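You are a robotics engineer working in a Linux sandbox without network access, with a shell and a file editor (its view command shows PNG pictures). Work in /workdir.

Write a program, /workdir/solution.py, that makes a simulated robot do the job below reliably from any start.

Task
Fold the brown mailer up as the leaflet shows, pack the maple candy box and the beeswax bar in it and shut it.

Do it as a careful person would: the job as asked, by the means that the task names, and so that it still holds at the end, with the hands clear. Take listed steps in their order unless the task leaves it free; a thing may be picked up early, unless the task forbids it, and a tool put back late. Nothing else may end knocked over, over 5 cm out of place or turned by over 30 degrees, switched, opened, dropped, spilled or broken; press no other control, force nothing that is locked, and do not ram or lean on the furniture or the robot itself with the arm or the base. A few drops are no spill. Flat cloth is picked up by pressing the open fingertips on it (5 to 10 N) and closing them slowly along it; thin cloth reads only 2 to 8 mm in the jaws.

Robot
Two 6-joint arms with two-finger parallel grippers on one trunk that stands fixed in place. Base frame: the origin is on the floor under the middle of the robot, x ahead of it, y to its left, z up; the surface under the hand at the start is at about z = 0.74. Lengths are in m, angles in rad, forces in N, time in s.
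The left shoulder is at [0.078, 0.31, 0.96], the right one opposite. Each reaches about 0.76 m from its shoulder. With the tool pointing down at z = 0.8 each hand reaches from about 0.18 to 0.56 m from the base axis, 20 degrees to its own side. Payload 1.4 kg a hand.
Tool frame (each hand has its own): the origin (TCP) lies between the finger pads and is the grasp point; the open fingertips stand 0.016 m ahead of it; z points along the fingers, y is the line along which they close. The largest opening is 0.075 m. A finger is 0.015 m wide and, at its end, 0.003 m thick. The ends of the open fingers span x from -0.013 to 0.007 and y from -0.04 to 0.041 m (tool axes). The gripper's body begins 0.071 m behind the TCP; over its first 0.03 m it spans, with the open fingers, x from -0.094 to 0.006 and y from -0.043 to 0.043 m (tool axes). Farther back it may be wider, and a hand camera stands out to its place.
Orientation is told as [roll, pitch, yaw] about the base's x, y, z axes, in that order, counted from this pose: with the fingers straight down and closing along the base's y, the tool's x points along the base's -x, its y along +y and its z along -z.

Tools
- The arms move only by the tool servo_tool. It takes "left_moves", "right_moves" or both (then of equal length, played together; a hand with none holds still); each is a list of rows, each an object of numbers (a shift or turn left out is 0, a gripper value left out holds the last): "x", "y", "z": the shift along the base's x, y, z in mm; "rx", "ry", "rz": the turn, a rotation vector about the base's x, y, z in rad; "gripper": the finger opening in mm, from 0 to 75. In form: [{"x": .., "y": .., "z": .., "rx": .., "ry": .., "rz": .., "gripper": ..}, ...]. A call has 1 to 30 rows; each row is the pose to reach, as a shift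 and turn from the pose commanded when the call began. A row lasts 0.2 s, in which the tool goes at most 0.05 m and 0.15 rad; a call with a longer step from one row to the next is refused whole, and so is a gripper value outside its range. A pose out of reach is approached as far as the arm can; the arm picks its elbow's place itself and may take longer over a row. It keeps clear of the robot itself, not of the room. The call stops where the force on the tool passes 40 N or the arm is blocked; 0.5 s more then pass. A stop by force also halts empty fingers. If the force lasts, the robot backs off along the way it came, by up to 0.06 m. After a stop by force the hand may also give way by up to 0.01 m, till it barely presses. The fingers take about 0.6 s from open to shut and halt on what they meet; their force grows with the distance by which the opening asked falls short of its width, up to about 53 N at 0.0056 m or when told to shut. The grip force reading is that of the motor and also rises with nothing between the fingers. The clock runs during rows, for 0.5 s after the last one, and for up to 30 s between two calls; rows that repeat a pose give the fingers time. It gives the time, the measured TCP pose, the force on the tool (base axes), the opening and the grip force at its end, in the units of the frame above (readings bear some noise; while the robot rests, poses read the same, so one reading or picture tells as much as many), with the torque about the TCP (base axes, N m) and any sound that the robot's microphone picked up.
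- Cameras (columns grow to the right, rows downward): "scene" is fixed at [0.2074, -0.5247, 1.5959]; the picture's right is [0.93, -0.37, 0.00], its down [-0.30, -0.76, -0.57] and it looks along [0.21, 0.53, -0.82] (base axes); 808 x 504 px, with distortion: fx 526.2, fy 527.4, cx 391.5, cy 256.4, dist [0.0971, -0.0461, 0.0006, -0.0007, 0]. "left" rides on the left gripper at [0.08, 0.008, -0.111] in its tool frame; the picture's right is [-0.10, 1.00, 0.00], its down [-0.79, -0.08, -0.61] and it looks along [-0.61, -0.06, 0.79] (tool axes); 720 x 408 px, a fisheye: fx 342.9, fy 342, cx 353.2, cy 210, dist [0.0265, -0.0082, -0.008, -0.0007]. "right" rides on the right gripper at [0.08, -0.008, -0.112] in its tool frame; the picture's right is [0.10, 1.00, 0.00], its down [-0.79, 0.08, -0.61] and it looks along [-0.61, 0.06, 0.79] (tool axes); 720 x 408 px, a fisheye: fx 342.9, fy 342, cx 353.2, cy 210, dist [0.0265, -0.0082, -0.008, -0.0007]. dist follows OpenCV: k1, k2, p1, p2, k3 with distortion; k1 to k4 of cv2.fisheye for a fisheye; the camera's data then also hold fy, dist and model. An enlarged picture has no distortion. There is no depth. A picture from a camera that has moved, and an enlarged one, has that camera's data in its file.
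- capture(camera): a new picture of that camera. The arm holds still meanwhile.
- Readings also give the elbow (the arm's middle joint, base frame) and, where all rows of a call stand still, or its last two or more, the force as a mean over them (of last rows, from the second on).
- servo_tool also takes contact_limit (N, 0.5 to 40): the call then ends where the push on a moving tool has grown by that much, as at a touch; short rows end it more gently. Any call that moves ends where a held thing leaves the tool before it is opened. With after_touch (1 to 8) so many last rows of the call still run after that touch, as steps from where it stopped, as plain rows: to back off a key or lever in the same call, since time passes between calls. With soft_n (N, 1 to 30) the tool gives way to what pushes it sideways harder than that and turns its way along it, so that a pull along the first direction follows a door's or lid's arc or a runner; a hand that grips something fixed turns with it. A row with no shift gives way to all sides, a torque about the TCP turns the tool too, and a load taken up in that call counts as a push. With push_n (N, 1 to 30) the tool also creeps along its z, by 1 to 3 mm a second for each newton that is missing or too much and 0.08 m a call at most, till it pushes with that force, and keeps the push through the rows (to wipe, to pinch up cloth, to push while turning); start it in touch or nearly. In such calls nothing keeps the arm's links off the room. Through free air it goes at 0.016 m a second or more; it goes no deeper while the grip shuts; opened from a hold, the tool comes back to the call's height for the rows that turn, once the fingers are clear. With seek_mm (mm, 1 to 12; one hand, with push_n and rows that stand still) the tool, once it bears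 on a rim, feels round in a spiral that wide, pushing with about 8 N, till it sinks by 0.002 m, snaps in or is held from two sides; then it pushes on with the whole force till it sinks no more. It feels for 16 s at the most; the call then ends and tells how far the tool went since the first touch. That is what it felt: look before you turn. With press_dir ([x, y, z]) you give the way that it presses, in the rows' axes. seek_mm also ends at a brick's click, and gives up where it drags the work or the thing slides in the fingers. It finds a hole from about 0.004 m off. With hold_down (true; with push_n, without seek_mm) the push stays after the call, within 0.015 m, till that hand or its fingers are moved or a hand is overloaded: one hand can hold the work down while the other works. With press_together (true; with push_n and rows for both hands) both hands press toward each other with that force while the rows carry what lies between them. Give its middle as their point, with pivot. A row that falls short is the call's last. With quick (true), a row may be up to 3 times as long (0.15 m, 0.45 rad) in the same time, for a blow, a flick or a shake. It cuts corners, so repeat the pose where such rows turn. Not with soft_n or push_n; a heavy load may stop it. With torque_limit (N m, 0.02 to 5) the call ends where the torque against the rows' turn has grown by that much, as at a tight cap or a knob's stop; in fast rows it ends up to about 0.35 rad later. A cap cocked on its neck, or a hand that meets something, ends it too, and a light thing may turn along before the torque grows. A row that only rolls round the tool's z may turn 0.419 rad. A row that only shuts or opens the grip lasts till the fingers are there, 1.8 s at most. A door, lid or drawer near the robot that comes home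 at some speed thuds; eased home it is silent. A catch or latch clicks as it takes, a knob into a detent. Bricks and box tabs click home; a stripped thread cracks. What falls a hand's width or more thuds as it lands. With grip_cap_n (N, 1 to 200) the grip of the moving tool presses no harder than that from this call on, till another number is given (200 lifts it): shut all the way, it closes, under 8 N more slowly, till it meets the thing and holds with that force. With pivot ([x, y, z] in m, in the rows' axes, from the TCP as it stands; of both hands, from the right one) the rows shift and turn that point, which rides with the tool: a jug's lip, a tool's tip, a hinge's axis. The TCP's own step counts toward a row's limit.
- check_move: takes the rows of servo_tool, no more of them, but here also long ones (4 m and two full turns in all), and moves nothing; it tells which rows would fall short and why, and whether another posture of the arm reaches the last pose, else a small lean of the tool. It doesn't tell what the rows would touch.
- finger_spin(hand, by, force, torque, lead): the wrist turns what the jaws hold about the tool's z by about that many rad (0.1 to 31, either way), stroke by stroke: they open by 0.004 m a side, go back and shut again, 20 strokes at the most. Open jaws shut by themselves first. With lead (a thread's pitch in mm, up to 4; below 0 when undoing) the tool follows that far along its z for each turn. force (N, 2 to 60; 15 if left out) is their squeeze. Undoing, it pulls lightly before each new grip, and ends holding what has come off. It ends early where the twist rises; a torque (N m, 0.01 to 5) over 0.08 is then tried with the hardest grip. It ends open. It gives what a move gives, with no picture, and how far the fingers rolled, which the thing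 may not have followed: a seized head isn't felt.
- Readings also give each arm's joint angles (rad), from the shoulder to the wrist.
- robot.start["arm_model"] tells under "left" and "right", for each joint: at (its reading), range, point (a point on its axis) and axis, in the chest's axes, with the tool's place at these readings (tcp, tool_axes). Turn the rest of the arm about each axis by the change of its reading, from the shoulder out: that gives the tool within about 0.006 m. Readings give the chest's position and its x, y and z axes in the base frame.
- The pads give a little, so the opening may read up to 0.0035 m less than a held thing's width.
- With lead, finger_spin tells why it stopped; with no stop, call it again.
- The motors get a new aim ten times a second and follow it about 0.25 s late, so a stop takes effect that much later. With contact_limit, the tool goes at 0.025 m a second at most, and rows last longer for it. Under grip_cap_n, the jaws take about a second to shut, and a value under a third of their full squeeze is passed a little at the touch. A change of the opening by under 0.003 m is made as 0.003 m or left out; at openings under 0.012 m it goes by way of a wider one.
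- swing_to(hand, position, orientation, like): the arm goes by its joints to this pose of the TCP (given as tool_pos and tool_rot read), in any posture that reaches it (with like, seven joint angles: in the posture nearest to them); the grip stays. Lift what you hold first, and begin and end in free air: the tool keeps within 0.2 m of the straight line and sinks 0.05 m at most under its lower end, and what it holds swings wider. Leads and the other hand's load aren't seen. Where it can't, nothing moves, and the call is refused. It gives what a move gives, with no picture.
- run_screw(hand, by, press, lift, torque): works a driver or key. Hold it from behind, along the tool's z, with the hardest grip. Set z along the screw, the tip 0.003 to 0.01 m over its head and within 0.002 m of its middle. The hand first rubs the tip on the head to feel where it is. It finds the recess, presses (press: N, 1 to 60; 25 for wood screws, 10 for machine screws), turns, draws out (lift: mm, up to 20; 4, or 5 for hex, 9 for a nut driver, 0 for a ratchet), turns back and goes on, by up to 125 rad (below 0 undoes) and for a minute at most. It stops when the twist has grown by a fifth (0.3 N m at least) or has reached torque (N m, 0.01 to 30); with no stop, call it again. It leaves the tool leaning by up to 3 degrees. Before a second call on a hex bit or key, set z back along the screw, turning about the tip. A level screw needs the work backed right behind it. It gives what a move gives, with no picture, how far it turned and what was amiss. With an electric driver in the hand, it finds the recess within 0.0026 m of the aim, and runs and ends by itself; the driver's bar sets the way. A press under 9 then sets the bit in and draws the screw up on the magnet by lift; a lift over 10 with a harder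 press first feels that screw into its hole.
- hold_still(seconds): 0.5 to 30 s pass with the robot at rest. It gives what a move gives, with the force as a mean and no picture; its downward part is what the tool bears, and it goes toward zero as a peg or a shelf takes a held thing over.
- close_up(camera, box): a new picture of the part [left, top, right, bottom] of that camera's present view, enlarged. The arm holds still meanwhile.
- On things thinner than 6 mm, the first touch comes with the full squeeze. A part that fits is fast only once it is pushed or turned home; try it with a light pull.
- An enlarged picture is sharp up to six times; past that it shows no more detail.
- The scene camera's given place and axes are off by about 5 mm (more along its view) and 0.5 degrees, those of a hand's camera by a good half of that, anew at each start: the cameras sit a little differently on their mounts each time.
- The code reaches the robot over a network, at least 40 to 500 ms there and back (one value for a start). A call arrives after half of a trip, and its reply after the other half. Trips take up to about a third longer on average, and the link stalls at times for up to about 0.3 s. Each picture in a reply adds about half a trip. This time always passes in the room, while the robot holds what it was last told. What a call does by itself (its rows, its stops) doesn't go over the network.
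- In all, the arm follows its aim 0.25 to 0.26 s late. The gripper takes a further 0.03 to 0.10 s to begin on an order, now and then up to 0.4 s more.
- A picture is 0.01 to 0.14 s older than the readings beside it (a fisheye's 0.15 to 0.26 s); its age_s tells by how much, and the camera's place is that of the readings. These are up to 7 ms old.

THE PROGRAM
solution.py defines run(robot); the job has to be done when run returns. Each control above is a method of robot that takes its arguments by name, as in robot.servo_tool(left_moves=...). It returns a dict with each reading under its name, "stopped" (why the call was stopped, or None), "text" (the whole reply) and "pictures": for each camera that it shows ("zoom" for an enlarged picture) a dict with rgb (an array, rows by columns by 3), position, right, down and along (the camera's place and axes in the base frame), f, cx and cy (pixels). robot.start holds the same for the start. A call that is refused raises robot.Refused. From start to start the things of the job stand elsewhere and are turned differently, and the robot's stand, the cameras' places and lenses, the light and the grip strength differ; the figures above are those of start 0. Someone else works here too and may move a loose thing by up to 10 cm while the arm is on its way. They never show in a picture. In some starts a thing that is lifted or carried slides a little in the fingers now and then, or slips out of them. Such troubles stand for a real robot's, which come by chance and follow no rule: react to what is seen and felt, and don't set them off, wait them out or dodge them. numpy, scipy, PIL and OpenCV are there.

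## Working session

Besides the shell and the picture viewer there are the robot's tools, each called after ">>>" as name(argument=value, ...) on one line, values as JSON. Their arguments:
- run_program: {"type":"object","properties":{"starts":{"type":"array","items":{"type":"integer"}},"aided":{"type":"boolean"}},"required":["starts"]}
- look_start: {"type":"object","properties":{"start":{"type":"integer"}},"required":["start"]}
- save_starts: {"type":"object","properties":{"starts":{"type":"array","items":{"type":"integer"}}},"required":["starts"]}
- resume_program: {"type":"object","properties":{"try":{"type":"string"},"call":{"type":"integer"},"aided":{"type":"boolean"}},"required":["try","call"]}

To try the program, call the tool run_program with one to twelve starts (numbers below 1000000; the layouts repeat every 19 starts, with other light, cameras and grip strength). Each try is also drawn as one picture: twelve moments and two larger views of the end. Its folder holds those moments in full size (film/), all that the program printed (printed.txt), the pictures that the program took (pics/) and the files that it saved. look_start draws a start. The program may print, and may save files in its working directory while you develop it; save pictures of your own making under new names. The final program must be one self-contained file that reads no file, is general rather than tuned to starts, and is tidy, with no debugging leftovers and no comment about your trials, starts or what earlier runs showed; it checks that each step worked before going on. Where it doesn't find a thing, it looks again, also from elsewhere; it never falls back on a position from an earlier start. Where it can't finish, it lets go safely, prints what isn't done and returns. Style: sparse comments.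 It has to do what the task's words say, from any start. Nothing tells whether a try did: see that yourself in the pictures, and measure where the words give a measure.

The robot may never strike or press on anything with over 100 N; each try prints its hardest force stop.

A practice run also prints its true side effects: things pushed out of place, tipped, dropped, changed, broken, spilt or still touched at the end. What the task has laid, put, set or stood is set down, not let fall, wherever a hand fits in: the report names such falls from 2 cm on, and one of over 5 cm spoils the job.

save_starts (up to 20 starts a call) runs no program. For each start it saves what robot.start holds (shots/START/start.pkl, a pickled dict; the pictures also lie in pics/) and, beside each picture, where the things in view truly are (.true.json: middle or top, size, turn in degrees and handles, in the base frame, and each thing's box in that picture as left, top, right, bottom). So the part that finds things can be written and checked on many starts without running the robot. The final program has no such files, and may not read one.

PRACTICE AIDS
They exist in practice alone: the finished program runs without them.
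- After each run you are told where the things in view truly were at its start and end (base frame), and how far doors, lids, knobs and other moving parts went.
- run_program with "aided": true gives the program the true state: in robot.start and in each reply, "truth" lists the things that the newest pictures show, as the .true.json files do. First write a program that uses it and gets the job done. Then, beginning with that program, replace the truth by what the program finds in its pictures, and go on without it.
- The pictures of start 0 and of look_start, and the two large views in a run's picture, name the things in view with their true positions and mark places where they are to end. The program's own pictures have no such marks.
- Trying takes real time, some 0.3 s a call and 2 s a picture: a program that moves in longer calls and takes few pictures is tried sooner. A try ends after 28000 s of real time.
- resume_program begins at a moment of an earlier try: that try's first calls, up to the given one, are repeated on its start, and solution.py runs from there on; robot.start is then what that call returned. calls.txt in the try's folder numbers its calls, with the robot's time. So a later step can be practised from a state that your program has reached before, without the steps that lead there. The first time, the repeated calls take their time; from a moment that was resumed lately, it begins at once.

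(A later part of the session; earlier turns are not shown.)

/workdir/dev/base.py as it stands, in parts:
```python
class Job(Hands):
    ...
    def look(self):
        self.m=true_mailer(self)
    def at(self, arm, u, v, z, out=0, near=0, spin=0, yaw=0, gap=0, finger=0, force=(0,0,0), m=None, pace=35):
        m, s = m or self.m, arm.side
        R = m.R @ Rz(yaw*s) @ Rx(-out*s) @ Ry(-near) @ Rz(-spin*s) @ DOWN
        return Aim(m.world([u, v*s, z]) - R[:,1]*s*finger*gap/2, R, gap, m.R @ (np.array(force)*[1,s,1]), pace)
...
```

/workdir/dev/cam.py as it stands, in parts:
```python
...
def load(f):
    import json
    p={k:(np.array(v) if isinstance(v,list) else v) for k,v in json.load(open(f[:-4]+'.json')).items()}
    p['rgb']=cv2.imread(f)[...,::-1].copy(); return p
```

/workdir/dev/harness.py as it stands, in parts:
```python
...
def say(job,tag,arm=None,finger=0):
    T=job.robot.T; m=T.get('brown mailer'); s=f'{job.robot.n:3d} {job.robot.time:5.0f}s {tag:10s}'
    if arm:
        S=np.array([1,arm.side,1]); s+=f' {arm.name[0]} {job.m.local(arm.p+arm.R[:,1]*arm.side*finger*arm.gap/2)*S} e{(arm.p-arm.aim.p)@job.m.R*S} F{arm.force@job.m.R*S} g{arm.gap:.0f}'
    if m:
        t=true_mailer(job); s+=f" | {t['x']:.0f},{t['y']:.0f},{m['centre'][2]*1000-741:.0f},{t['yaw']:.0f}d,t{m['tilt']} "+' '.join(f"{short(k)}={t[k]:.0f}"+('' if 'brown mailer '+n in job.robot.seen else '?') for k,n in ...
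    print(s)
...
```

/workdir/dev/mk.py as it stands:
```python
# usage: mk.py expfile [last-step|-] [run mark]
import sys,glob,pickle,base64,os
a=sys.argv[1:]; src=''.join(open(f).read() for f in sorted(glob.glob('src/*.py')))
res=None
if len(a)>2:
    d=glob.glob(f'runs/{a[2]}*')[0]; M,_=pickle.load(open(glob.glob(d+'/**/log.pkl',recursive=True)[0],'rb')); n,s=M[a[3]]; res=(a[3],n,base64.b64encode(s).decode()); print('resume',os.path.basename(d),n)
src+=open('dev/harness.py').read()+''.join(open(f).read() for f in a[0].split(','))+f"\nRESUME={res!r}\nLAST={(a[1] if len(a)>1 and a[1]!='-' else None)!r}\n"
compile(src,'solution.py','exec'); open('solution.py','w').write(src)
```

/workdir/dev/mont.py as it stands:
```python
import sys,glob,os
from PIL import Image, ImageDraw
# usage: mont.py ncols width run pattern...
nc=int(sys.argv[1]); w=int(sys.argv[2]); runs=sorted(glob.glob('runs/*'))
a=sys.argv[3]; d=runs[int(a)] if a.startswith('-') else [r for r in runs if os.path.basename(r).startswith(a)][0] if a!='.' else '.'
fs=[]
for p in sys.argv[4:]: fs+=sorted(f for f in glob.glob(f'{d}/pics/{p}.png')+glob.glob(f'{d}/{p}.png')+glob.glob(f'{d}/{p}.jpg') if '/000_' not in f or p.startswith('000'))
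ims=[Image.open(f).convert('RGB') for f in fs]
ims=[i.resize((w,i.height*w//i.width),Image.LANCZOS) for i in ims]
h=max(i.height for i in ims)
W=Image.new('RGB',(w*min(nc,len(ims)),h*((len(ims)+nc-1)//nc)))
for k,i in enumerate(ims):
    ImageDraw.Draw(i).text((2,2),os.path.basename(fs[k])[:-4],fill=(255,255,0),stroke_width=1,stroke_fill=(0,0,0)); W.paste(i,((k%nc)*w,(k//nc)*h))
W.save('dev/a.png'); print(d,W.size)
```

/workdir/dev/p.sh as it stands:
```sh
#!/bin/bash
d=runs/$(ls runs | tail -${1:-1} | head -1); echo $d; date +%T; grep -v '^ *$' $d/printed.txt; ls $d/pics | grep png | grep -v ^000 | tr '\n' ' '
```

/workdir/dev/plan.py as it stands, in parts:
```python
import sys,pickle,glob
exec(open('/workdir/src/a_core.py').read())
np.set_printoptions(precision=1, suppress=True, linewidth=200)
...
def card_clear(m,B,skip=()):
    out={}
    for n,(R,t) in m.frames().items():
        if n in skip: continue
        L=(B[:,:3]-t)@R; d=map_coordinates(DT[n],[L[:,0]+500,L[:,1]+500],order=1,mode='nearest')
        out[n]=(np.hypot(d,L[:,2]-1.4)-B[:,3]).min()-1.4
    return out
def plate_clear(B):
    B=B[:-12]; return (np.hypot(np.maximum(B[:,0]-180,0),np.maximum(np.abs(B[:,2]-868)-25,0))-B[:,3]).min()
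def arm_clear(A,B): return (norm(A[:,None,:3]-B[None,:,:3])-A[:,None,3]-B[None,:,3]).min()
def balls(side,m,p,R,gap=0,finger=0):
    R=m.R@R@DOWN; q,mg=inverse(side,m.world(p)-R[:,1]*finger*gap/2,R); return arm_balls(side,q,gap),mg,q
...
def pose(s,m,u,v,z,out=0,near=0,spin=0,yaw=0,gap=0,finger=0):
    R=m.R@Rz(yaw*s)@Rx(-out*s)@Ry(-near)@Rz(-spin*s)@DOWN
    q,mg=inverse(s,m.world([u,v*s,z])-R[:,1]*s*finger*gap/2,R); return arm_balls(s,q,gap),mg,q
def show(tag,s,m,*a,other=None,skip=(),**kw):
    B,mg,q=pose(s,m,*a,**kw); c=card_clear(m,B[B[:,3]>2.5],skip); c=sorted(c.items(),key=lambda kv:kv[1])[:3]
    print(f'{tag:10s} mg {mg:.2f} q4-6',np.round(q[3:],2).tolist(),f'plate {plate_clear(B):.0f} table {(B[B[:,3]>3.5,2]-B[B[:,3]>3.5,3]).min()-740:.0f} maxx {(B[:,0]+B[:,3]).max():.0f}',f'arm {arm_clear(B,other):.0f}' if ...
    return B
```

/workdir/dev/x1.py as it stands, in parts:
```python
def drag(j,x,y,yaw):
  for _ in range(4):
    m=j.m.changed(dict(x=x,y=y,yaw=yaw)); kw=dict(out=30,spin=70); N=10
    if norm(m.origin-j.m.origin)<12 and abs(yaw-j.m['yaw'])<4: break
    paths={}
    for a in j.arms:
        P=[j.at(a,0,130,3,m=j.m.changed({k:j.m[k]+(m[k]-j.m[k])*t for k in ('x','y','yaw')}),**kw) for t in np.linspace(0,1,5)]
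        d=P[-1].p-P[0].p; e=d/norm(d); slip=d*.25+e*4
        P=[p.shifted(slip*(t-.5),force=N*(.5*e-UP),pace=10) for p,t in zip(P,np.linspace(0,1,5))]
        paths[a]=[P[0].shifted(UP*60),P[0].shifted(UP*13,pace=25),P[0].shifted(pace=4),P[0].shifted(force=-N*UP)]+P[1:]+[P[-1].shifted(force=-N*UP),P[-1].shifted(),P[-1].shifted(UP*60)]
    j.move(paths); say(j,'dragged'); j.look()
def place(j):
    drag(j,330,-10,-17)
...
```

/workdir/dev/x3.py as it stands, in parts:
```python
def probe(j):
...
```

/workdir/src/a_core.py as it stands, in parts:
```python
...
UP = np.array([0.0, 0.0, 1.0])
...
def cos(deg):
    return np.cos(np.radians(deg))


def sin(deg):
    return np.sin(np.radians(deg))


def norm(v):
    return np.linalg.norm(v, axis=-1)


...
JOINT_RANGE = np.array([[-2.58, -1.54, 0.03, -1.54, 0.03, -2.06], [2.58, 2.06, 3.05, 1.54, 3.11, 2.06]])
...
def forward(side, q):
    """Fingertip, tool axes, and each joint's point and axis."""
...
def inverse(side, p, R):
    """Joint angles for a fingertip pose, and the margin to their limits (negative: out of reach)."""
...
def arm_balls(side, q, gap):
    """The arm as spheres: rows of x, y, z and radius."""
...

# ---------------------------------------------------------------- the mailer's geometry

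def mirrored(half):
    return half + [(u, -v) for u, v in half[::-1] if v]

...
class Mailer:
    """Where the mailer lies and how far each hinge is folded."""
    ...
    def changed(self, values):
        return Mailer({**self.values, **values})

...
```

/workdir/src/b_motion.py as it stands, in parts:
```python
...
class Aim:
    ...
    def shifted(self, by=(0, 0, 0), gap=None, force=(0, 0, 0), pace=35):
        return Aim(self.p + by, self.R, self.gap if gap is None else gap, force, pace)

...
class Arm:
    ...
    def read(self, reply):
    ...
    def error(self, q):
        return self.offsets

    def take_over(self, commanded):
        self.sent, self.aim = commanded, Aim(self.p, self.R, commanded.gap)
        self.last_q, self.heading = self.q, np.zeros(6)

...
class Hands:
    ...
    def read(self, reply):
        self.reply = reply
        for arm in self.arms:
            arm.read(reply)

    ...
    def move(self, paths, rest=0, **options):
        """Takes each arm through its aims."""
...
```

>>> run_program(starts=[4], aided=true)

```text
start 4: the program ran to its end; ended at 28 s after 153 calls; force stops 0; side effects: none; picture: runs/024_start4/film.png
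truly, at the start (base frame, m): brown mailer middle [0.419, 0.02, 0.741], turned -72.0 degrees; maple candy box middle [0.542, 0.26, 0.749], turned -105.0 degrees; brown mailer inside top [0.423, 0.021, 0.743], turned -72.0 degrees; beeswax bar middle [0.485, -0.336, 0.748], turned 107.0 degrees; brown mailer right front ear middle [0.372, -0.109, 0.741], turned to -0.0 degrees (shut 90.0, open 0.0); brown mailer front wall middle [0.338, -0.006, 0.741], turned to 0.0 degrees (shut 90.0, open 0.0); brown mailer right outer wall middle [0.455, -0.094, 0.741], turned to -0.0 degrees (shut 90.0, open 0.0); brown mailer right wall top middle [0.466, -0.128, 0.741], turned to 0.0 degrees (shut 90.0, open 0.0); brown mailer right inner wall middle [0.476, -0.16, 0.741], turned to 0.0 degrees (shut 90.0, open 0.0); brown mailer left front ear middle [0.306, 0.098, 0.741], turned to -0.0 degrees (shut 90.0, open 0.0); brown mailer right back ear middle [0.532, -0.058, 0.741], turned to 0.0 degrees (shut 90.0, open 0.0); brown mailer back wall middle [0.5, 0.046, 0.741], turned to -0.0 degrees (shut 90.0, open 0.0); brown mailer left outer wall middle [0.382, 0.134, 0.741], turned to -0.0 degrees (shut 90.0, open 0.0); brown mailer left inner wall middle [0.361, 0.2, 0.741], turned to 0.0 degrees (shut 90.0, open 0.0); brown mailer left wall top middle [0.372, 0.167, 0.741], turned to 0.0 degrees (shut 90.0, open 0.0); brown mailer right lid wing middle [0.611, -0.024, 0.741], turned to 0.0 degrees (shut 90.0, open 0.0)
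truly, at the end (base frame, m): brown mailer middle [0.419, 0.02, 0.741], turned -72.0 degrees; maple candy box middle [0.542, 0.26, 0.749], turned -105.0 degrees; brown mailer inside top [0.423, 0.021, 0.743], turned -72.0 degrees; beeswax bar middle [0.485, -0.336, 0.748], turned 107.0 degrees; brown mailer left outer wall middle [0.382, 0.134, 0.741], turned to -0.0 degrees (shut 90.0, open 0.0); brown mailer left front ear middle [0.306, 0.098, 0.741], turned to -0.0 degrees (shut 90.0, open 0.0); brown mailer front wall middle [0.338, -0.006, 0.741], turned to 0.0 degrees (shut 90.0, open 0.0); brown mailer left wall top middle [0.372, 0.167, 0.741], turned to 0.0 degrees (shut 90.0, open 0.0); brown mailer left back ear middle [0.466, 0.149, 0.741], turned to 0.0 degrees (shut 90.0, open 0.0); brown mailer back wall middle [0.5, 0.046, 0.741], turned to -0.0 degrees (shut 90.0, open 0.0); brown mailer left inner wall middle [0.361, 0.2, 0.741], turned to 0.0 degrees (shut 90.0, open 0.0); brown mailer right front ear middle [0.372, -0.109, 0.741], turned to -0.0 degrees (shut 90.0, open 0.0); brown mailer right outer wall middle [0.455, -0.094, 0.741], turned to -0.0 degrees (shut 90.0, open 0.0); brown mailer left lid wing middle [0.55, 0.167, 0.741], turned to 0.0 degrees (shut 90.0, open 0.0); brown mailer right back ear middle [0.532, -0.058, 0.741], turned to 0.0 degrees (shut 90.0, open 0.0); brown mailer lid middle [0.58, 0.071, 0.741], turned to -0.0 degrees (shut 90.0, open 0.0)
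truly, parts that move: brown mailer right front ear turns from 90 (shut) to 0 (open) degrees: -0 at the start, -0 to -0 on the way, -0 at the end; brown mailer front wall turns from 90 (shut) to 0 (open) degrees: 0 at the start, 0 to 0 on the way, 0 at the end; brown mailer right outer wall turns from 90 (shut) to 0 (open) degrees: -0 at the start, -0 to -0 on the way, -0 at the end; brown mailer right wall top turns from 90 (shut) to 0 (open) degrees: 0 at the start, 0 to 0 on the way, 0 at the end; brown mailer right inner wall turns from 90 (shut) to 0 (open) degrees: 0 at the start, 0 to 0 on the way, 0 at the end; brown mailer left front ear turns from 90 (shut) to 0 (open) degrees: -0 at the start, -0 to -0 on the way, -0 at the end; brown mailer right back ear turns from 90 (shut) to 0 (open) degrees: 0 at the start, 0 to 0 on the way, 0 at the end; brown mailer back wall turns from 90 (shut) to 0 (open) degrees: -0 at the start, -0 to -0 on the way, -0 at the end
```

```bash
cd /workdir && dev/p.sh; python3 - <<'E'
import pickle,glob
for f in ('probe','probe2'):
    P=pickle.load(open(f'runs/024_start4/{f}.pkl','rb'))
    for p in P[:2]: print(p[0],p[4][:700]); print()
E
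```

```text
runs/024_start4
09:34:30
  1     2s MARK away  | 419,20,0,18d,t0 
153    24s MARK probe | 419,20,0,18d,t0 
real 37
{'out': 44.587318112501805, 'near': 4.8382692570128665, 'spin': np.int64(0), 'yaw': -29.008341868288255} right hand would fall short: row 28, 29, 30 (row 28: the arm would meet the robot's body; short by 0.012 m and 0.0 rad; no clear posture reaches the last pose from here)

{'out': 42.46450430370259, 'near': 30.12231085411991, 'spin': np.int64(0), 'yaw': 2.6174994879253717} right hand would fall short: row 14, 15, 16, 17, 18, 19, 20, 21, 22, 23, 24, 25, 26, 27, 28, 29, 30 (row 14: the arm would meet the robot's body; short by 0.007 m and 0.0 rad; no clear posture reaches the last pose from here)

{'out': 46.660286929833006, 'near': 3.695281497733779, 'spin': np.int64(0), 'yaw': 19.440108458995155, 'gap': np.int64(0)} every row is in reach

{'out': 41.81974393740928, 'near': 14.194501780421163, 'spin': np.int64(0), 'yaw': 19.368427985675325, 'gap': np.int64(60)} every row is in reach
```

```bash
cd /workdir && cat > dev/t.py <<'E'
exec(open('dev/plan.py').read())
import re
P=pickle.load(open('runs/024_start4/probe.pkl','rb'))
res=[]
for kw,v,z,aims,t in P:
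    m=re.search(r'\(row (\d+): ([^;]*); short by ([\d.]+)',t)
    if not m or 'body' not in m[2]: continue
    i=int(m[1])-1; q,mg=inverse(-1,*aims[i]); B=arm_balls(-1,q,0)
    d=(np.hypot(np.maximum(B[:-12,0]-180,0),np.maximum(np.abs(B[:-12,2]-868)-25,0))-B[:-12,3]); k=d.argmin()
    res.append((round(d.min()+float(m[3])*1000),k,round(kw['spin']),round(B[k,2])))
print(sorted(res))
P=pickle.load(open('runs/024_start4/probe2.pkl','rb'))
res=[];ok=[]
for kw,(ql,g),z,aims,t in P:
    m=re.search(r'\(row (\d+): ([^;]*); short by ([\d.]+)',t)
    L=arm_balls(1,ql,g)
    if not m: ok.append(round(min(arm_clear(L,arm_balls(-1,inverse(-1,*a)[0],kw['gap'])) for a in aims))); continue
    i=int(m[1])-1; q,mg=inverse(-1,*aims[i]); B=arm_balls(-1,q,kw['gap'])
    res.append((round(arm_clear(L,B)+float(m[3])*1000),m[2][-9:]))
print(sorted(res)); print(sorted(ok))
E
python3 dev/t.py | sed 's/np.int64//g'
```

```text
[(-19, (53), 90, 877), (-18, (53), 90, 871), (-12, (61), 0, 859), (-12, (61), 45, 873), (-11, (40), 0, 890), (-11, (61), 0, 847), (-11, (61), 0, 893), (-11, (61), 45, 872), (-10, (61), 0, 891), (-10, (61), 45, 847), (-10, (61), 90, 888), (-9, (40), 0, 860), (-9, (42), 45, 882), (-9, (61), 0, 866), (-9, (61), 0, 871), (-9, (61), 45, 869), (-8, (42), 90, 885), (-8, (61), 0, 854), (-8, (61), 0, 860), (-7, (40), 0, 849), (-7, (45), 90, 893), (-7, (53), 90, 907), (-7, (61), 0, 860), (-7, (61), 90, 838), (-6, (61), 0, 843), (-6, (61), 0, 892), (-5, (40), 0, 858), (-5, (42), 90, 890), (-5, (61), 0, 857), (-4, (42), 90, 881), (-4, (42), 90, 887), (-4, (61), 0, 873), (-3, (51), 90, 891), (-3, (61), 0, 850), (-3, (61), 0, 864), (-3, (61), 0, 865), (-2, (54), 45, 905), (-2, (55), 90, 892), (-1, (48), 90, 896), (-1, (61), 90, 836), (0, (42), 45, 881), (1, (51), 90, 863), (1, (51), 90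, 883), (1, (54), 90, 897), (2, (19), 0, 879), (2, (51), 90, 855), (4, (51), 90, 858), (4, (60), 45, 840), (5, (35), 0, 863), (6, (60), 0, 853), (10, (54), 90, 910), (10, (61), 0, 830), (12, (39), 90, 891), (12, (60), 45, 833), (14, (61), 0, 817), (15, (61), 45, 820), (16, (60), 45, 828), (21, (55), 45, 872)]
[(-23, 'other arm'), (-19, 'other arm'), (-18, 'other arm'), (-18, 'other arm'), (-17, 'other arm'), (-17, 'other arm'), (-16, 'other arm'), (-14, 'other arm'), (-13, 'other arm'), (-11, 'other arm'), (-10, 'other arm'), (-9, 'other arm'), (-9, 'other arm'), (-8, 'other arm'), (-8, 'other arm'), (-8, 'other arm'), (-6, 'other arm'), (-6, 'other arm'), (-5, 'other arm'), (-5, 'other arm'), (-5, 'other arm'), (-5, 'other arm'), (-1, 'other arm'), (0, 'other arm'), (0, 'other arm'), (2, 'other arm'), (3, 'other arm'), (4, 'other arm'), (5, 'other arm'), (6, 'other arm'), (6, 'other arm'), (8, 'other arm'), (8, 'other arm'), (10, 'other arm'), (10, 'other arm'), (12, 'other arm'), (13, 'other arm'), (13, 'other arm'), (14, 'other arm'), (14, 'other arm'), (15, 'other arm'), (17, 'other arm'), (17, 'other arm'), (19, 'other arm'), (20, 'other arm'), (21, 'other arm'), (22, 'other arm'), (22, 'other arm'), (23, 'other arm'), (26, 'other arm'), (36, 'other arm'), (253, 'shoulder)'), (263, 'shoulder)'), (269, 'shoulder)')]
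[-25, -24, -23, -23, -19, -19, -19, -18, -18, -18, -17, -17, -17, -17, -16, -16, -15, -14, -13, -9, -8, -2, -1, 10, 10, 13]
```

```bash
cd /workdir && cat > dev/t.py <<'E'
exec(open('dev/plan.py').read())
for x,y,yaw in ((441,99,-4),(330,-10,-17),(280,0,-17),(243,-47,-30),(370,-143,-12),(345,96,28)):
  m=Mailer(dict(x=x,y=y,yaw=yaw)); print(x,y,yaw)
  for kw in (dict(out=20,spin=30),dict(out=20,spin=0)):
    L=show('L',1,m,20,140,3,yaw=-yaw,**kw); show('R',-1,m,20,140,3,yaw=yaw,other=L,**kw)
E
python3 dev/t.py
```

```text
441 99 -4
L          mg 0.62 q4-6 [0.79, 1.92, 0.47] plate 203 table 20 maxx 597  outerL:7 topL:7 innerL:11
R          mg 0.48 q4-6 [0.72, 1.26, -0.03] plate 183 table 20 maxx 571 arm 181 outerR:7 topR:7 innerR:11
L          mg 0.58 q4-6 [0.81, 1.92, -0.0] plate 187 table 20 maxx 603  outerL:7 topL:8 innerL:11
R          mg 0.50 q4-6 [0.71, 1.25, 0.45] plate 167 table 20 maxx 578 arm 246 outerR:7 topR:8 innerR:12
330 -10 -17
L          mg 0.99 q4-6 [0.49, 1.9, 0.14] plate 122 table 20 maxx 512  outerL:7 topL:8 innerL:11
R          mg 0.81 q4-6 [0.29, 1.25, -0.14] plate 40 table 20 maxx 430 arm 184 outerR:7 topR:7 innerR:11
L          mg 1.00 q4-6 [0.49, 1.9, -0.33] plate 106 table 20 maxx 519  outerL:7 topL:8 innerL:10
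R          mg 0.81 q4-6 [0.29, 1.24, 0.31] plate 24 table 20 maxx 438 arm 234 outerR:7 topR:8 innerR:11
280 0 -17
L          mg 0.98 q4-6 [0.36, 1.89, 0.11] plate 72 table 20 maxx 462  outerL:7 topL:8 innerL:11
R          mg 0.61 q4-6 [0.17, 1.26, -0.03] plate -10 table 20 maxx 378 arm 184 outerR:7 topR:7 innerR:11
L          mg 0.98 q4-6 [0.36, 1.9, -0.35] plate 56 table 20 maxx 469  outerL:7 topL:8 innerL:10
R          mg 0.60 q4-6 [0.17, 1.25, 0.41] plate -16 table 20 maxx 386 arm 234 outerR:7 topR:8 innerR:11
243 -47 -30
L          mg 1.07 q4-6 [0.34, 1.86, -0.07] plate 62 table 20 maxx 447  outerL:7 topL:8 innerL:12
R          mg 0.29 q4-6 [0.07, 1.26, -0.06] plate -16 table 20 maxx 311 arm 189 outerR:7 topR:7 innerR:11
L          mg 1.04 q4-6 [0.33, 1.87, -0.53] plate 46 table 20 maxx 455  outerL:7 topL:7 innerL:9
R          mg 0.29 q4-6 [0.06, 1.24, 0.35] plate -16 table 20 maxx 319 arm 219 outerR:7 topR:8 innerR:11
370 -143 -12
L          mg 0.51 q4-6 [0.66, 1.86, -0.1] plate 150 table 20 maxx 534  outerL:7 topL:7 innerL:11
R          mg 0.99 q4-6 [0.55, 1.22, -0.6] plate 92 table 20 maxx 486 arm 183 outerR:7 topR:7 innerR:11
L          mg 0.55 q4-6 [0.64, 1.87, -0.58] plate 135 table 20 maxx 542  outerL:7 topL:8 innerL:11
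R          mg 0.97 q4-6 [0.57, 1.22, -0.14] plate 76 table 20 maxx 492 arm 240 outerR:7 topR:8 innerR:11
345 96 28
L          mg 0.71 q4-6 [0.34, 1.92, 0.41] plate 29 table 20 maxx 423  outerL:7 topL:7 innerL:11
R          mg 0.55 q4-6 [0.66, 1.27, 0.04] plate 160 table 20 maxx 546 arm 189 outerR:7 topR:8 innerR:12
L          mg 0.73 q4-6 [0.35, 1.92, -0.03] plate 13 table 20 maxx 429  outerL:7 topL:8 innerL:11
R          mg 0.58 q4-6 [0.64, 1.26, 0.52] plate 144 table 20 maxx 553 arm 222 outerR:7 topR:7 innerR:9
```

```bash
cd /workdir && python3 - <<'E'
import re
s=open('src/a_core.py').read()
s=s.replace('''

# ---------------------------------------------------------------- the mailer's geometry
''','''

def chest_room(balls):
    x, z, radius = balls[:-12, [0, 2, 3]].T
    return (np.hypot(np.maximum(x - 180, 0), np.maximum(np.abs(z - 868) - 25, 0)) - radius).min()


def room_between(a, b):
    return (norm(a[:, None, :3] - b[None, :, :3]) - a[:, None, 3] - b[None, :, 3]).min()


# ---------------------------------------------------------------- the mailer's geometry
''')
open('src/a_core.py','w').write(s)
s=open('src/b_motion.py').read()
s=s.replace('''    def take_over(self, commanded):''','''    def balls(self, aim):
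        return arm_balls(self.side, inverse(self.side, aim.p, aim.R)[0], aim.gap)

    def room(self, aim):
        """Roughly how many mm the aim stays off the joints' limits and the robot's chest."""
        q, margin = inverse(self.side, aim.p, aim.R)
        motors = q - self.error(q)
        margin = min(margin, (motors - JOINT_RANGE[0]).min(), (JOINT_RANGE[1] - motors).min())
        return min(200 * margin, *(chest_room(arm_balls(self.side, angles, aim.gap)) for angles in (q, motors)))

    def take_over(self, commanded):''')
open('src/b_motion.py','w').write(s)
s=open('dev/x1.py').read()
a=s.index('def drag'); b=s.index('def place')
s=s[:a]+'''def drag(j,x,y,yaw,spots=((0,140),(35,140),(80,115),(180,112))):
  for _ in range(4):
    m=j.m.changed(dict(x=x,y=y,yaw=yaw)); N=10
    if norm(m.origin-j.m.origin)<14 and abs(yaw-j.m['yaw'])<5: break
    paths={}
    for a in j.arms:
        ms=[j.m.changed({k:j.m[k]+(m[k]-j.m[k])*t for k in ('x','y','yaw')}) for t in np.linspace(0,1,5)]
        opts=[[j.at(a,u,v,3,m=mm,out=out,spin=spin,yaw=-mm['yaw']*a.side) for mm in ms] for u,v in spots for out,spin in ((20,0),(20,45),(25,90))]
        P=max(opts,key=lambda P:min(45,a.room(P[0]),a.room(P[-1].shifted((P[-1].p-P[0].p)*.25))))
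        d=P[-1].p-P[0].p; e=d/norm(d); slip=d*.25+e*4
        P=[p.shifted(slip*(t-.5),force=N*(.5*e-UP),pace=10) for p,t in zip(P,np.linspace(0,1,5))]
        paths[a]=[P[0].shifted(UP*60),P[0].shifted(UP*13,pace=25),P[0].shifted(pace=4),P[0].shifted(force=-N*UP)]+P[1:]+[P[-1].shifted(force=-N*UP),P[-1].shifted(),P[-1].shifted(UP*60)]
    j.move(paths); say(j,'dragged'); j.look()
'''+s[b:]
open('dev/x1.py','w').write(s)
E
python3 dev/mk.py dev/base.py,dev/x1.py
```

```text
(no output)
```

>>> run_program(starts=[4], aided=true)

```text
start 4: the program ran to its end; ended at 66 s after 30 calls; force stops 0; side effects: gift box is still touched; gift box front is still touched; picture: runs/025_start4/film.png
truly, at the start (base frame, m): brown mailer middle [0.419, 0.02, 0.741], turned -72.0 degrees; maple candy box middle [0.542, 0.26, 0.749], turned -105.0 degrees; brown mailer inside top [0.423, 0.021, 0.743], turned -72.0 degrees; beeswax bar middle [0.485, -0.336, 0.748], turned 107.0 degrees; brown mailer right front ear middle [0.372, -0.109, 0.741], turned to -0.0 degrees (shut 90.0, open 0.0); brown mailer front wall middle [0.338, -0.006, 0.741], turned to 0.0 degrees (shut 90.0, open 0.0); brown mailer right outer wall middle [0.455, -0.094, 0.741], turned to -0.0 degrees (shut 90.0, open 0.0); brown mailer right wall top middle [0.466, -0.128, 0.741], turned to 0.0 degrees (shut 90.0, open 0.0); brown mailer right inner wall middle [0.476, -0.16, 0.741], turned to 0.0 degrees (shut 90.0, open 0.0); brown mailer left front ear middle [0.306, 0.098, 0.741], turned to -0.0 degrees (shut 90.0, open 0.0); brown mailer right back ear middle [0.532, -0.058, 0.741], turned to 0.0 degrees (shut 90.0, open 0.0); brown mailer back wall middle [0.5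, 0.046, 0.741], turned to -0.0 degrees (shut 90.0, open 0.0); brown mailer left outer wall middle [0.382, 0.134, 0.741], turned to -0.0 degrees (shut 90.0, open 0.0); brown mailer left inner wall middle [0.361, 0.2, 0.741], turned to 0.0 degrees (shut 90.0, open 0.0); brown mailer left wall top middle [0.372, 0.167, 0.741], turned to 0.0 degrees (shut 90.0, open 0.0); brown mailer right lid wing middle [0.611, -0.024, 0.741], turned to 0.0 degrees (shut 90.0, open 0.0)
truly, at the end (base frame, m): brown mailer middle [0.331, 0.0, 0.741], turned -106.0 degrees; maple candy box middle [0.542, 0.26, 0.749], turned -105.0 degrees; brown mailer inside top [0.334, -0.001, 0.743], turned -106.0 degrees; beeswax bar middle [0.485, -0.336, 0.748], turned 107.0 degrees; brown mailer front wall middle [0.249, 0.025, 0.741], turned to -0.0 degrees (shut 90.0, open 0.0); brown mailer left front ear middle [0.281, 0.129, 0.742], turned to 0.1 degrees (shut 90.0, open 0.0); brown mailer left outer wall middle [0.364, 0.116, 0.742], turned to 0.0 degrees (shut 90.0, open 0.0); brown mailer right back ear middle [0.38, -0.128, 0.742], turned to 0.0 degrees (shut 90.0, open 0.0); brown mailer right lid wing middle [0.465, -0.143, 0.747], turned to 13.9 degrees (shut 90.0, open 0.0); brown mailer right inner wall middle [0.277, -0.181, 0.742], turned to 0.0 degrees (shut 90.0, open 0.0); brown mailer left wall top middle [0.374, 0.149, 0.742], turned to 0.2 degrees (shut 90.0, open 0.0); brown mailer right wall top middle [0.287, -0.148, 0.742], turned to 0.3 degrees (shut 90.0, open 0.0); brown mailer back wall middle [0.413, -0.024, 0.742], turned to 0.0 degrees (shut 90.0, open 0.0); brown mailer right outer wall middle [0.297, -0.115, 0.742], turned to 0.0 degrees (shut 90.0, open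 0.0); brown mailer left back ear middle [0.442, 0.081, 0.742], turned to 0.0 degrees (shut 90.0, open 0.0); brown mailer right front ear middle [0.219, -0.08, 0.742], turned to 0.0 degrees (shut 90.0, open 0.0)
truly, parts that move: brown mailer right front ear turns from 90 (shut) to 0 (open) degrees: -0 at the start, -0 to -0 on the way, 0 at the end; brown mailer front wall turns from 90 (shut) to 0 (open) degrees: 0 at the start, 0 to 0 on the way, -0 at the end; brown mailer right outer wall turns from 90 (shut) to 0 (open) degrees: -0 at the start, -0 to -0 on the way, 0 at the end; brown mailer right wall top turns from 90 (shut) to 0 (open) degrees: 0 at the start, 0 to 0.3 on the way, 0.3 at the end; brown mailer right inner wall turns from 90 (shut) to 0 (open) degrees: 0 at the start, 0 to 0 on the way, 0 at the end; brown mailer left front ear turns from 90 (shut) to 0 (open) degrees: -0 at the start, -0 to 0.1 on the way, 0.1 at the end; brown mailer right back ear turns from 90 (shut) to 0 (open) degrees: 0 at the start, 0 to 0 on the way, 0 at the end; brown mailer back wall turns from 90 (shut) to 0 (open) degrees: -0 at the start, -0 to -0 on the way, 0 at the end
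```

```bash
cd /workdir && dev/p.sh; python3 dev/mont.py 3 480 -1 '*'
```

```text
runs/025_start4
09:37:40
  2    12s dragged    | 313,-6,1,-24d,t0 
  3    18s dragged    | 326,-4,1,-20d,t0 
  3    18s MARK place | 326,-4,1,-20d,t0 
  5    27s hold       l [164.2  31.   -6.3] e[ -7.8   1.  -10.3] F[ 2.9  1.6 21.7] g69 | 326,-4,1,-20d,t0 
  7    31s touch      r [180.  134.3  -0.8] e[-0.9  3.  -1.2] F[2.3 5.4 2.2] g60 | 326,-4,1,-20d,t0 
  8    34s lift       r [179.3 126.7  27.1] e[ -1.6  18.3 -19.1] F[-0.3  7.8  1.7] g60 | 326,-4,1,-20d,t0 Rw=32
  9    36s rel        r [177.5 147.2  33. ] e[-3.4  1.2 -2.2] F[ 2.6 -1.3 -0.6] g60 | 326,-4,1,-20d,t0 Rw=12
 11    38s MARK wing  | 326,-4,1,-20d,t0 Rw=12
 12    43s hold       l [-52.3  28.4  -2.2] e[-12.3   3.4  -6.2] F[ 1.3  1.3 25.2] g70 | 326,-4,0,-20d,t0 Rw=12
 14    47s under      r [138.8 123.6   1.2] e[ 3.8 13.6 -2.8] F[1.5 9.  2.9] g0 | 326,-3,0,-19d,t0 Rw=10
 15    48s w 15       r [122.3  96.2   4.8] e[ 3.1  1.2 -2.8] F[-1.   0.4  1.6] g0 | 331,0,0,-16d,t0 Rw=14
 16    49s w 30       r [118.   87.6  22.8] e[ 3.2  0.3 -1.9] F[-1.   0.2  1.3] g0 | 331,0,0,-16d,t0 Rw=14
 19    51s w 45       r [109.5  79.   40.2] e[ 3.5 -0.6  0.3] F[-2.5  0.7  1.3] g0 | 331,0,0,-16d,t0 Rw=14
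 20    52s w 60       r [91.  73.1 48.8] e[-2.4  1.1 -3.5] F[ 1.5  0.3 -1.2] g0 | 331,0,0,-16d,t0 Rw=14
 23    54s w 75       r [75.4 71.6 57.2] e[-2.  -0.4 -3.8] F[ 1.4 -0.1 -1.3] g0 | 331,0,0,-16d,t0 Rw=14
 24    55s w 90       r [57.6 73.3 61.5] e[-2.   1.3 -3.5] F[ 1.9  0.5 -0.7] g0 | 331,0,0,-16d,t0 Rw=14
 25    56s w 110      r [32.2 73.9 60.2] e[-3.3  1.9 -2.2] F[ 2.2  0.7 -2.3] g0 | 331,0,0,-16d,t0 Rw=14
 30    66s rel        r [117.3 159.7  49. ] e[-2.7 -0.3 -1. ] F[ 1.9  0.6 -0.7] g0 | 331,0,0,-16d,t0 Rw=14
 30    66s MARK back  | 331,0,0,-16d,t0 Rw=14
real 108
016_zoom.png 024_zoom.png 025_right.png 028_zoom.png 029_right.png 034_zoom.png 035_right.png runs/025_start4 (1440, 1125)
```

View /workdir/dev/a.png

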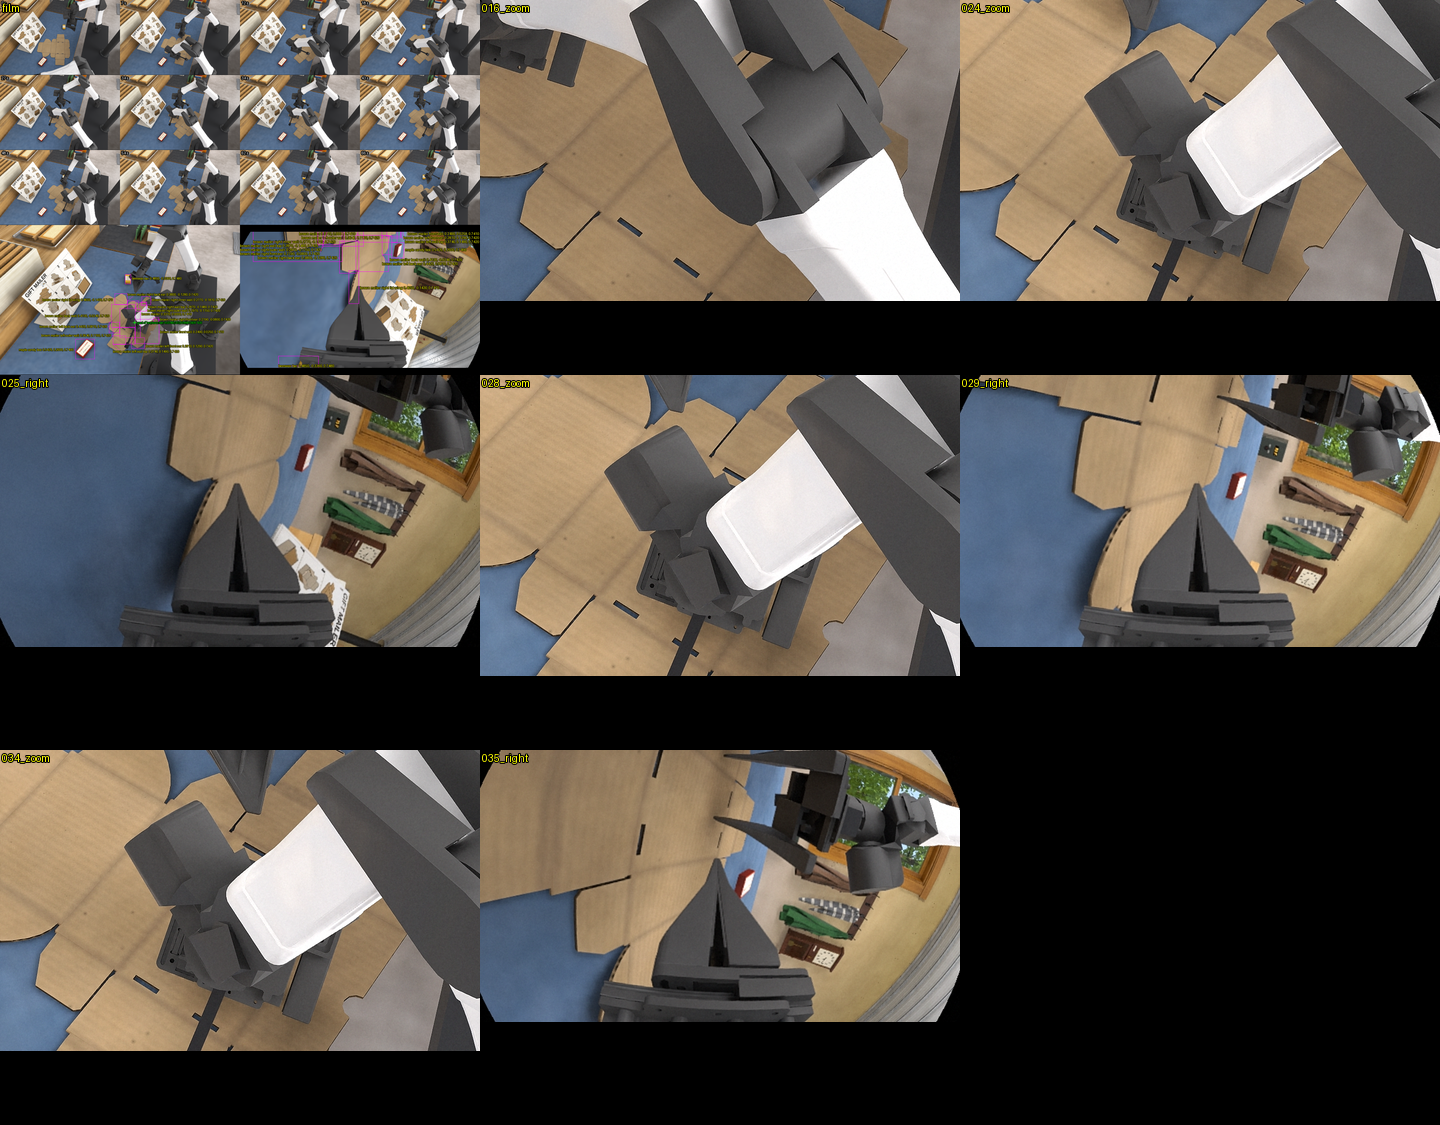

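```bash
cd /workdir && cat >> dev/plan.py <<'E'

from scipy.optimize import minimize
def parts(s,m,u,v,z,other=None,skip=(),small=3.5,**kw):
    B,mg,q=pose(s,m,u,v,z,**kw); big=B[B[:,3]>small]
    c=card_clear(m,big,skip); k=min(c,key=c.get)
    d={'mg':mg*100-10,'plate':(plate_clear(B)-20)/2,'table':(big[:,2]-big[:,3]).min()-740,(k if isinstance(k,str) else k[0]+'RL'[k[1]>0]):c[k]}
    hb=B[B[:,3]>10.5]; d['body']=min(min(card_clear(m,hb,skip).values()),(hb[:,2]-hb[:,3]).min()-740)-8
    if other is not None: d['arm']=(arm_clear(B,other)-20)/2
    return d
def best(tag,s,m,u,v,z,x0=None,n=150,cap=15,box=((0,90),(-90,40),(-80,130)),**kw):
    rng=np.random.default_rng(0)
    def f(x):
        d=np.minimum(np.array(list(parts(s,m,u,v,z,out=x[0],yaw=x[1],spin=x[2],**kw).values())),cap+10)
        return 3*np.log(np.exp(-d/3).sum())+(0 if x0 is None else .001*((x-x0)**2).sum())
    X=[np.array(x0,float)] if x0 is not None else []
    X+=[np.array([rng.uniform(*b) for b in box]) for _ in range(n)]
    x=min(X,key=f); x=minimize(f,x,method='Nelder-Mead',options=dict(initial_simplex=x+np.r_[np.zeros((1,3)),np.eye(3)*10],maxfev=120)).x
    d=parts(s,m,u,v,z,out=x[0],yaw=x[1],spin=x[2],**kw)
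    print(f'{tag:8s} ({u:.0f},{v:.0f},{z:.0f}) out {x[0]:.0f} yaw {x[1]:.0f} spin {x[2]:.0f} |',' '.join(f'{k}:{v:.0f}' for k,v in sorted(d.items(),key=lambda kv:kv[1])[:4]))
    return x
def chk(tag,s,m,u,v,z,**kw):
    d=parts(s,m,u,v,z,**kw); print(f'{tag:8s} ({u:.0f},{v:.0f},{z:.0f})',' '.join(f'{k}:{v:.0f}' for k,v in sorted(d.items(),key=lambda kv:kv[1])[:4]))
    return pose(s,m,u,v,z,**{k:v for k,v in kw.items() if k not in('other','skip','small')})[0]
E
cat > dev/t.py <<'E'
exec(open('dev/plan.py').read())
for X,Y,yaw in ((280,0,0),(280,0,-15),(335,0,-15)):
  m0=Mailer(dict(x=X,y=Y,yaw=yaw)); print(X,yaw)
  H=chk('hold',1,m0,-15,60,3,out=40,spin=90,gap=70,yaw=10)
  x=[55,0,0]
  for w in (10,30,50,70,90,110):
    m=m0.changed({'back':w,('wing',-1):35 if w<20 else 15}); r=np.interp(w,[10,40],[95,70]); d=np.interp(w,[0,90],[1,8])
    x=best(f'w{w}',-1,m,54+r*cos(w)+d*sin(w),62,r*sin(w)-d*cos(w),x0=x,n=30,gap=75,finger=1,other=H)
E
time python3 dev/t.py
```

```text
280 0
hold     (-15,60,3) plate:9 base:13 table:16 body:25
w10      (148,62,15) out 15 yaw 8 spin 30 | lid:13 table:33 arm:35 body:39
w30      (124,62,36) out 33 yaw 46 spin 63 | wingR:10 arm:20 plate:24 body:42
w50      (103,62,50) out 63 yaw 78 spin 57 | back:11 plate:11 arm:14 body:36
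w70      (84,62,64) out 64 yaw 86 spin 63 | plate:5 arm:6 wingR:9 body:31
w90      (62,62,70) out 74 yaw -25 spin -9 | lid:12 mg:20 body:31 arm:37
w110     (38,62,69) out 57 yaw -39 spin -3 | wingR:17 arm:24 mg:25 body:44
280 -15
hold     (-15,60,3) base:13 table:16 plate:17 body:25
w10      (148,62,15) out 15 yaw 8 spin 30 | lid:13 table:33 arm:35 body:39
w30      (124,62,36) out 25 yaw 28 spin 70 | wingR:9 arm:20 plate:20 body:41
w50      (103,62,50) out 29 yaw 34 spin 95 | lid:5 arm:10 plate:11 body:32
w70      (84,62,64) out 41 yaw 45 spin 131 | lid:1 plate:6 arm:10 body:26
w90      (62,62,70) out 38 yaw 50 spin 142 | lid:-5 plate:-1 arm:7 body:9
w110     (38,62,69) out 34 yaw 60 spin 156 | body:-11 plate:-11 lid:-7 arm:4
335 -15
hold     (-15,60,3) base:13 table:16 body:25 plate:42
w10      (148,62,15) out 15 yaw 8 spin 30 | lid:13 table:33 arm:35 body:39
w30      (124,62,36) out 35 yaw 48 spin 61 | wingR:11 arm:21 plate:38 body:42
w50      (103,62,50) out 55 yaw 80 spin 62 | wingR:12 arm:14 plate:31 body:43
w70      (84,62,64) out 68 yaw 81 spin 55 | wingR:8 arm:9 plate:15 body:29
w90      (62,62,70) out 70 yaw 80 spin 63 | wingR:1 plate:3 arm:4 body:7
w110     (38,62,69) out 68 yaw -31 spin 9 | wingR:15 mg:25 arm:33 body:42
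real	0m4.523s
user	0m4.405s
sys	0m0.139s
```

```bash
cd /workdir && cat >> dev/plan.py <<'E'

_Z=np.arange(-2,-66,-3.5); _bk=np.interp(-_Z,[3,12,24,38,54,66],[-5,-13,-24,-36,-56,-70]); _r=np.interp(-_Z,[3,12,24,38,54,66],[2,3,4,7,10,13])
FING=np.array([(x,r,z,r) for z,b,r in zip(_Z,_bk,_r) for x in np.linspace(b+r,6.5-r,int((6.5-b)/r/1.3)+2)])
def dense(s,q,gap,finger,free=14):
    p,R=forward(s,q)[:2]; out=[]
    for f in (-1,1):
        F=FING[FING[:,2]<-free] if finger in (0,f*s) else FING
        out.append(np.c_[p+np.c_[F[:,0],f*(F[:,1]+gap/2),F[:,2]]@R.T,F[:,3]])
    return np.r_[out[0],out[1],arm_balls(s,q,gap)[40:]]
def parts(s,m,u,v,z,other=None,skip=(),free=14,**kw):
    B,mg,q=pose(s,m,u,v,z,**kw); big=dense(s,q,kw.get('gap',0),kw.get('finger',0),free); hb=B[40:]
    c=card_clear(m,big,skip); k=min(c,key=c.get)
    d={'mg':mg*100-10,'plate':(plate_clear(B)-20)/2,'table':(big[:,2]-big[:,3]).min()-740,(k if isinstance(k,str) else k[0]+'RL'[k[1]>0]):c[k]}
    c=card_clear(m,hb); k=min(c,key=c.get); d['body/'+(k if isinstance(k,str) else k[0]+'RL'[k[1]>0])]=c[k]-8; d['body/table']=(hb[:,2]-hb[:,3]).min()-748
    if other is not None: d['arm']=(arm_clear(B,other)-20)/2
    return d
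def chk(tag,s,m,u,v,z,**kw):
    d=parts(s,m,u,v,z,**kw); print(f'{tag:8s} ({u:.0f},{v:.0f},{z:.0f})',' '.join(f'{k}:{v:.0f}' for k,v in sorted(d.items(),key=lambda kv:kv[1])[:4]))
    return pose(s,m,u,v,z,**{k:v for k,v in kw.items() if k not in('other','skip','free')})[0]
E
cat > dev/t.py <<'E'
exec(open('dev/plan.py').read())
for X,Y,yaw in ((280,0,0),(280,0,-15),(335,0,-15)):
  m0=Mailer(dict(x=X,y=Y,yaw=yaw)); print(X,yaw)
  H=chk('hold',1,m0,-15,60,3,out=40,spin=90,gap=70,yaw=10)
  for w in (10,30,50,70,90,110):
    m=m0.changed({'back':w,('wing',-1):35 if w<20 else 15}); r=np.interp(w,[10,40],[95,70]); d=np.interp(w,[0,90],[1,8])
    x=best(f'w{w}',-1,m,54+r*cos(w)+d*sin(w),68,r*sin(w)-d*cos(w),x0=[65,-15,10],n=60,gap=75,finger=1,other=H,box=((50,90),(-40,10),(-20,60)))
E
time python3 dev/t.py
```

```text
280 0
hold     (-15,60,3) base:7 plate:9 table:10 body/innerL:25
w10      (148,68,15) out 79 yaw 8 spin 10 | wingR:2 body/wingR:3 table:3 body/table:15
w30      (124,68,36) out 36 yaw 27 spin 47 | lid:1 arm:29 plate:31 body/wingR:31
w50      (103,68,50) out 87 yaw 4 spin 5 | body/wingR:-5 back:-0 mg:2 table:29
w70      (84,68,64) out 75 yaw -22 spin -29 | wingR:5 mg:15 body/wingR:23 body/table:29
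w90      (62,68,70) out 67 yaw -29 spin -18 | wingR:9 mg:19 arm:35 body/wingR:37
w110     (38,68,69) out 60 yaw -37 spin -9 | wingR:11 mg:22 arm:26 plate:48
280 -15
hold     (-15,60,3) base:7 table:10 plate:17 body/innerL:25
w10      (148,68,15) out 78 yaw 7 spin 10 | wingR:2 body/wingR:2 table:4 mg:13
w30      (124,68,36) out 36 yaw 26 spin 47 | lid:1 plate:14 arm:29 body/wingR:31
w50      (103,68,50) out 83 yaw -14 spin -30 | wingR:-7 body/wingR:0 mg:2 body/table:4
w70      (84,68,64) out 77 yaw -35 spin -37 | wingR:8 mg:17 body/table:19 table:23
w90      (62,68,70) out 74 yaw -39 spin -21 | wingR:11 mg:22 arm:37 plate:44
w110     (38,68,69) out 67 yaw -48 spin -9 | lid:13 mg:25 arm:31 plate:37
335 -15
hold     (-15,60,3) base:7 table:10 body/innerL:25 body/table:27
w10      (148,68,15) out 79 yaw 8 spin 10 | wingR:2 body/wingR:3 table:3 body/table:15
w30      (124,68,36) out 36 yaw 27 spin 47 | lid:1 arm:29 body/wingR:31 plate:41
w50      (103,68,50) out 84 yaw 5 spin 3 | body/wingR:-7 mg:-1 back:-1 table:32
w70      (84,68,64) out 76 yaw -31 spin -34 | wingR:7 mg:15 body/table:22 table:26
w90      (62,68,70) out 71 yaw -35 spin -21 | wingR:10 mg:22 arm:36 body/lid:44
w110     (38,68,69) out 64 yaw -43 spin -8 | lid:12 mg:24 arm:29 body/back earR:53
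real	0m6.901s
user	0m6.916s
sys	0m0.103s
```

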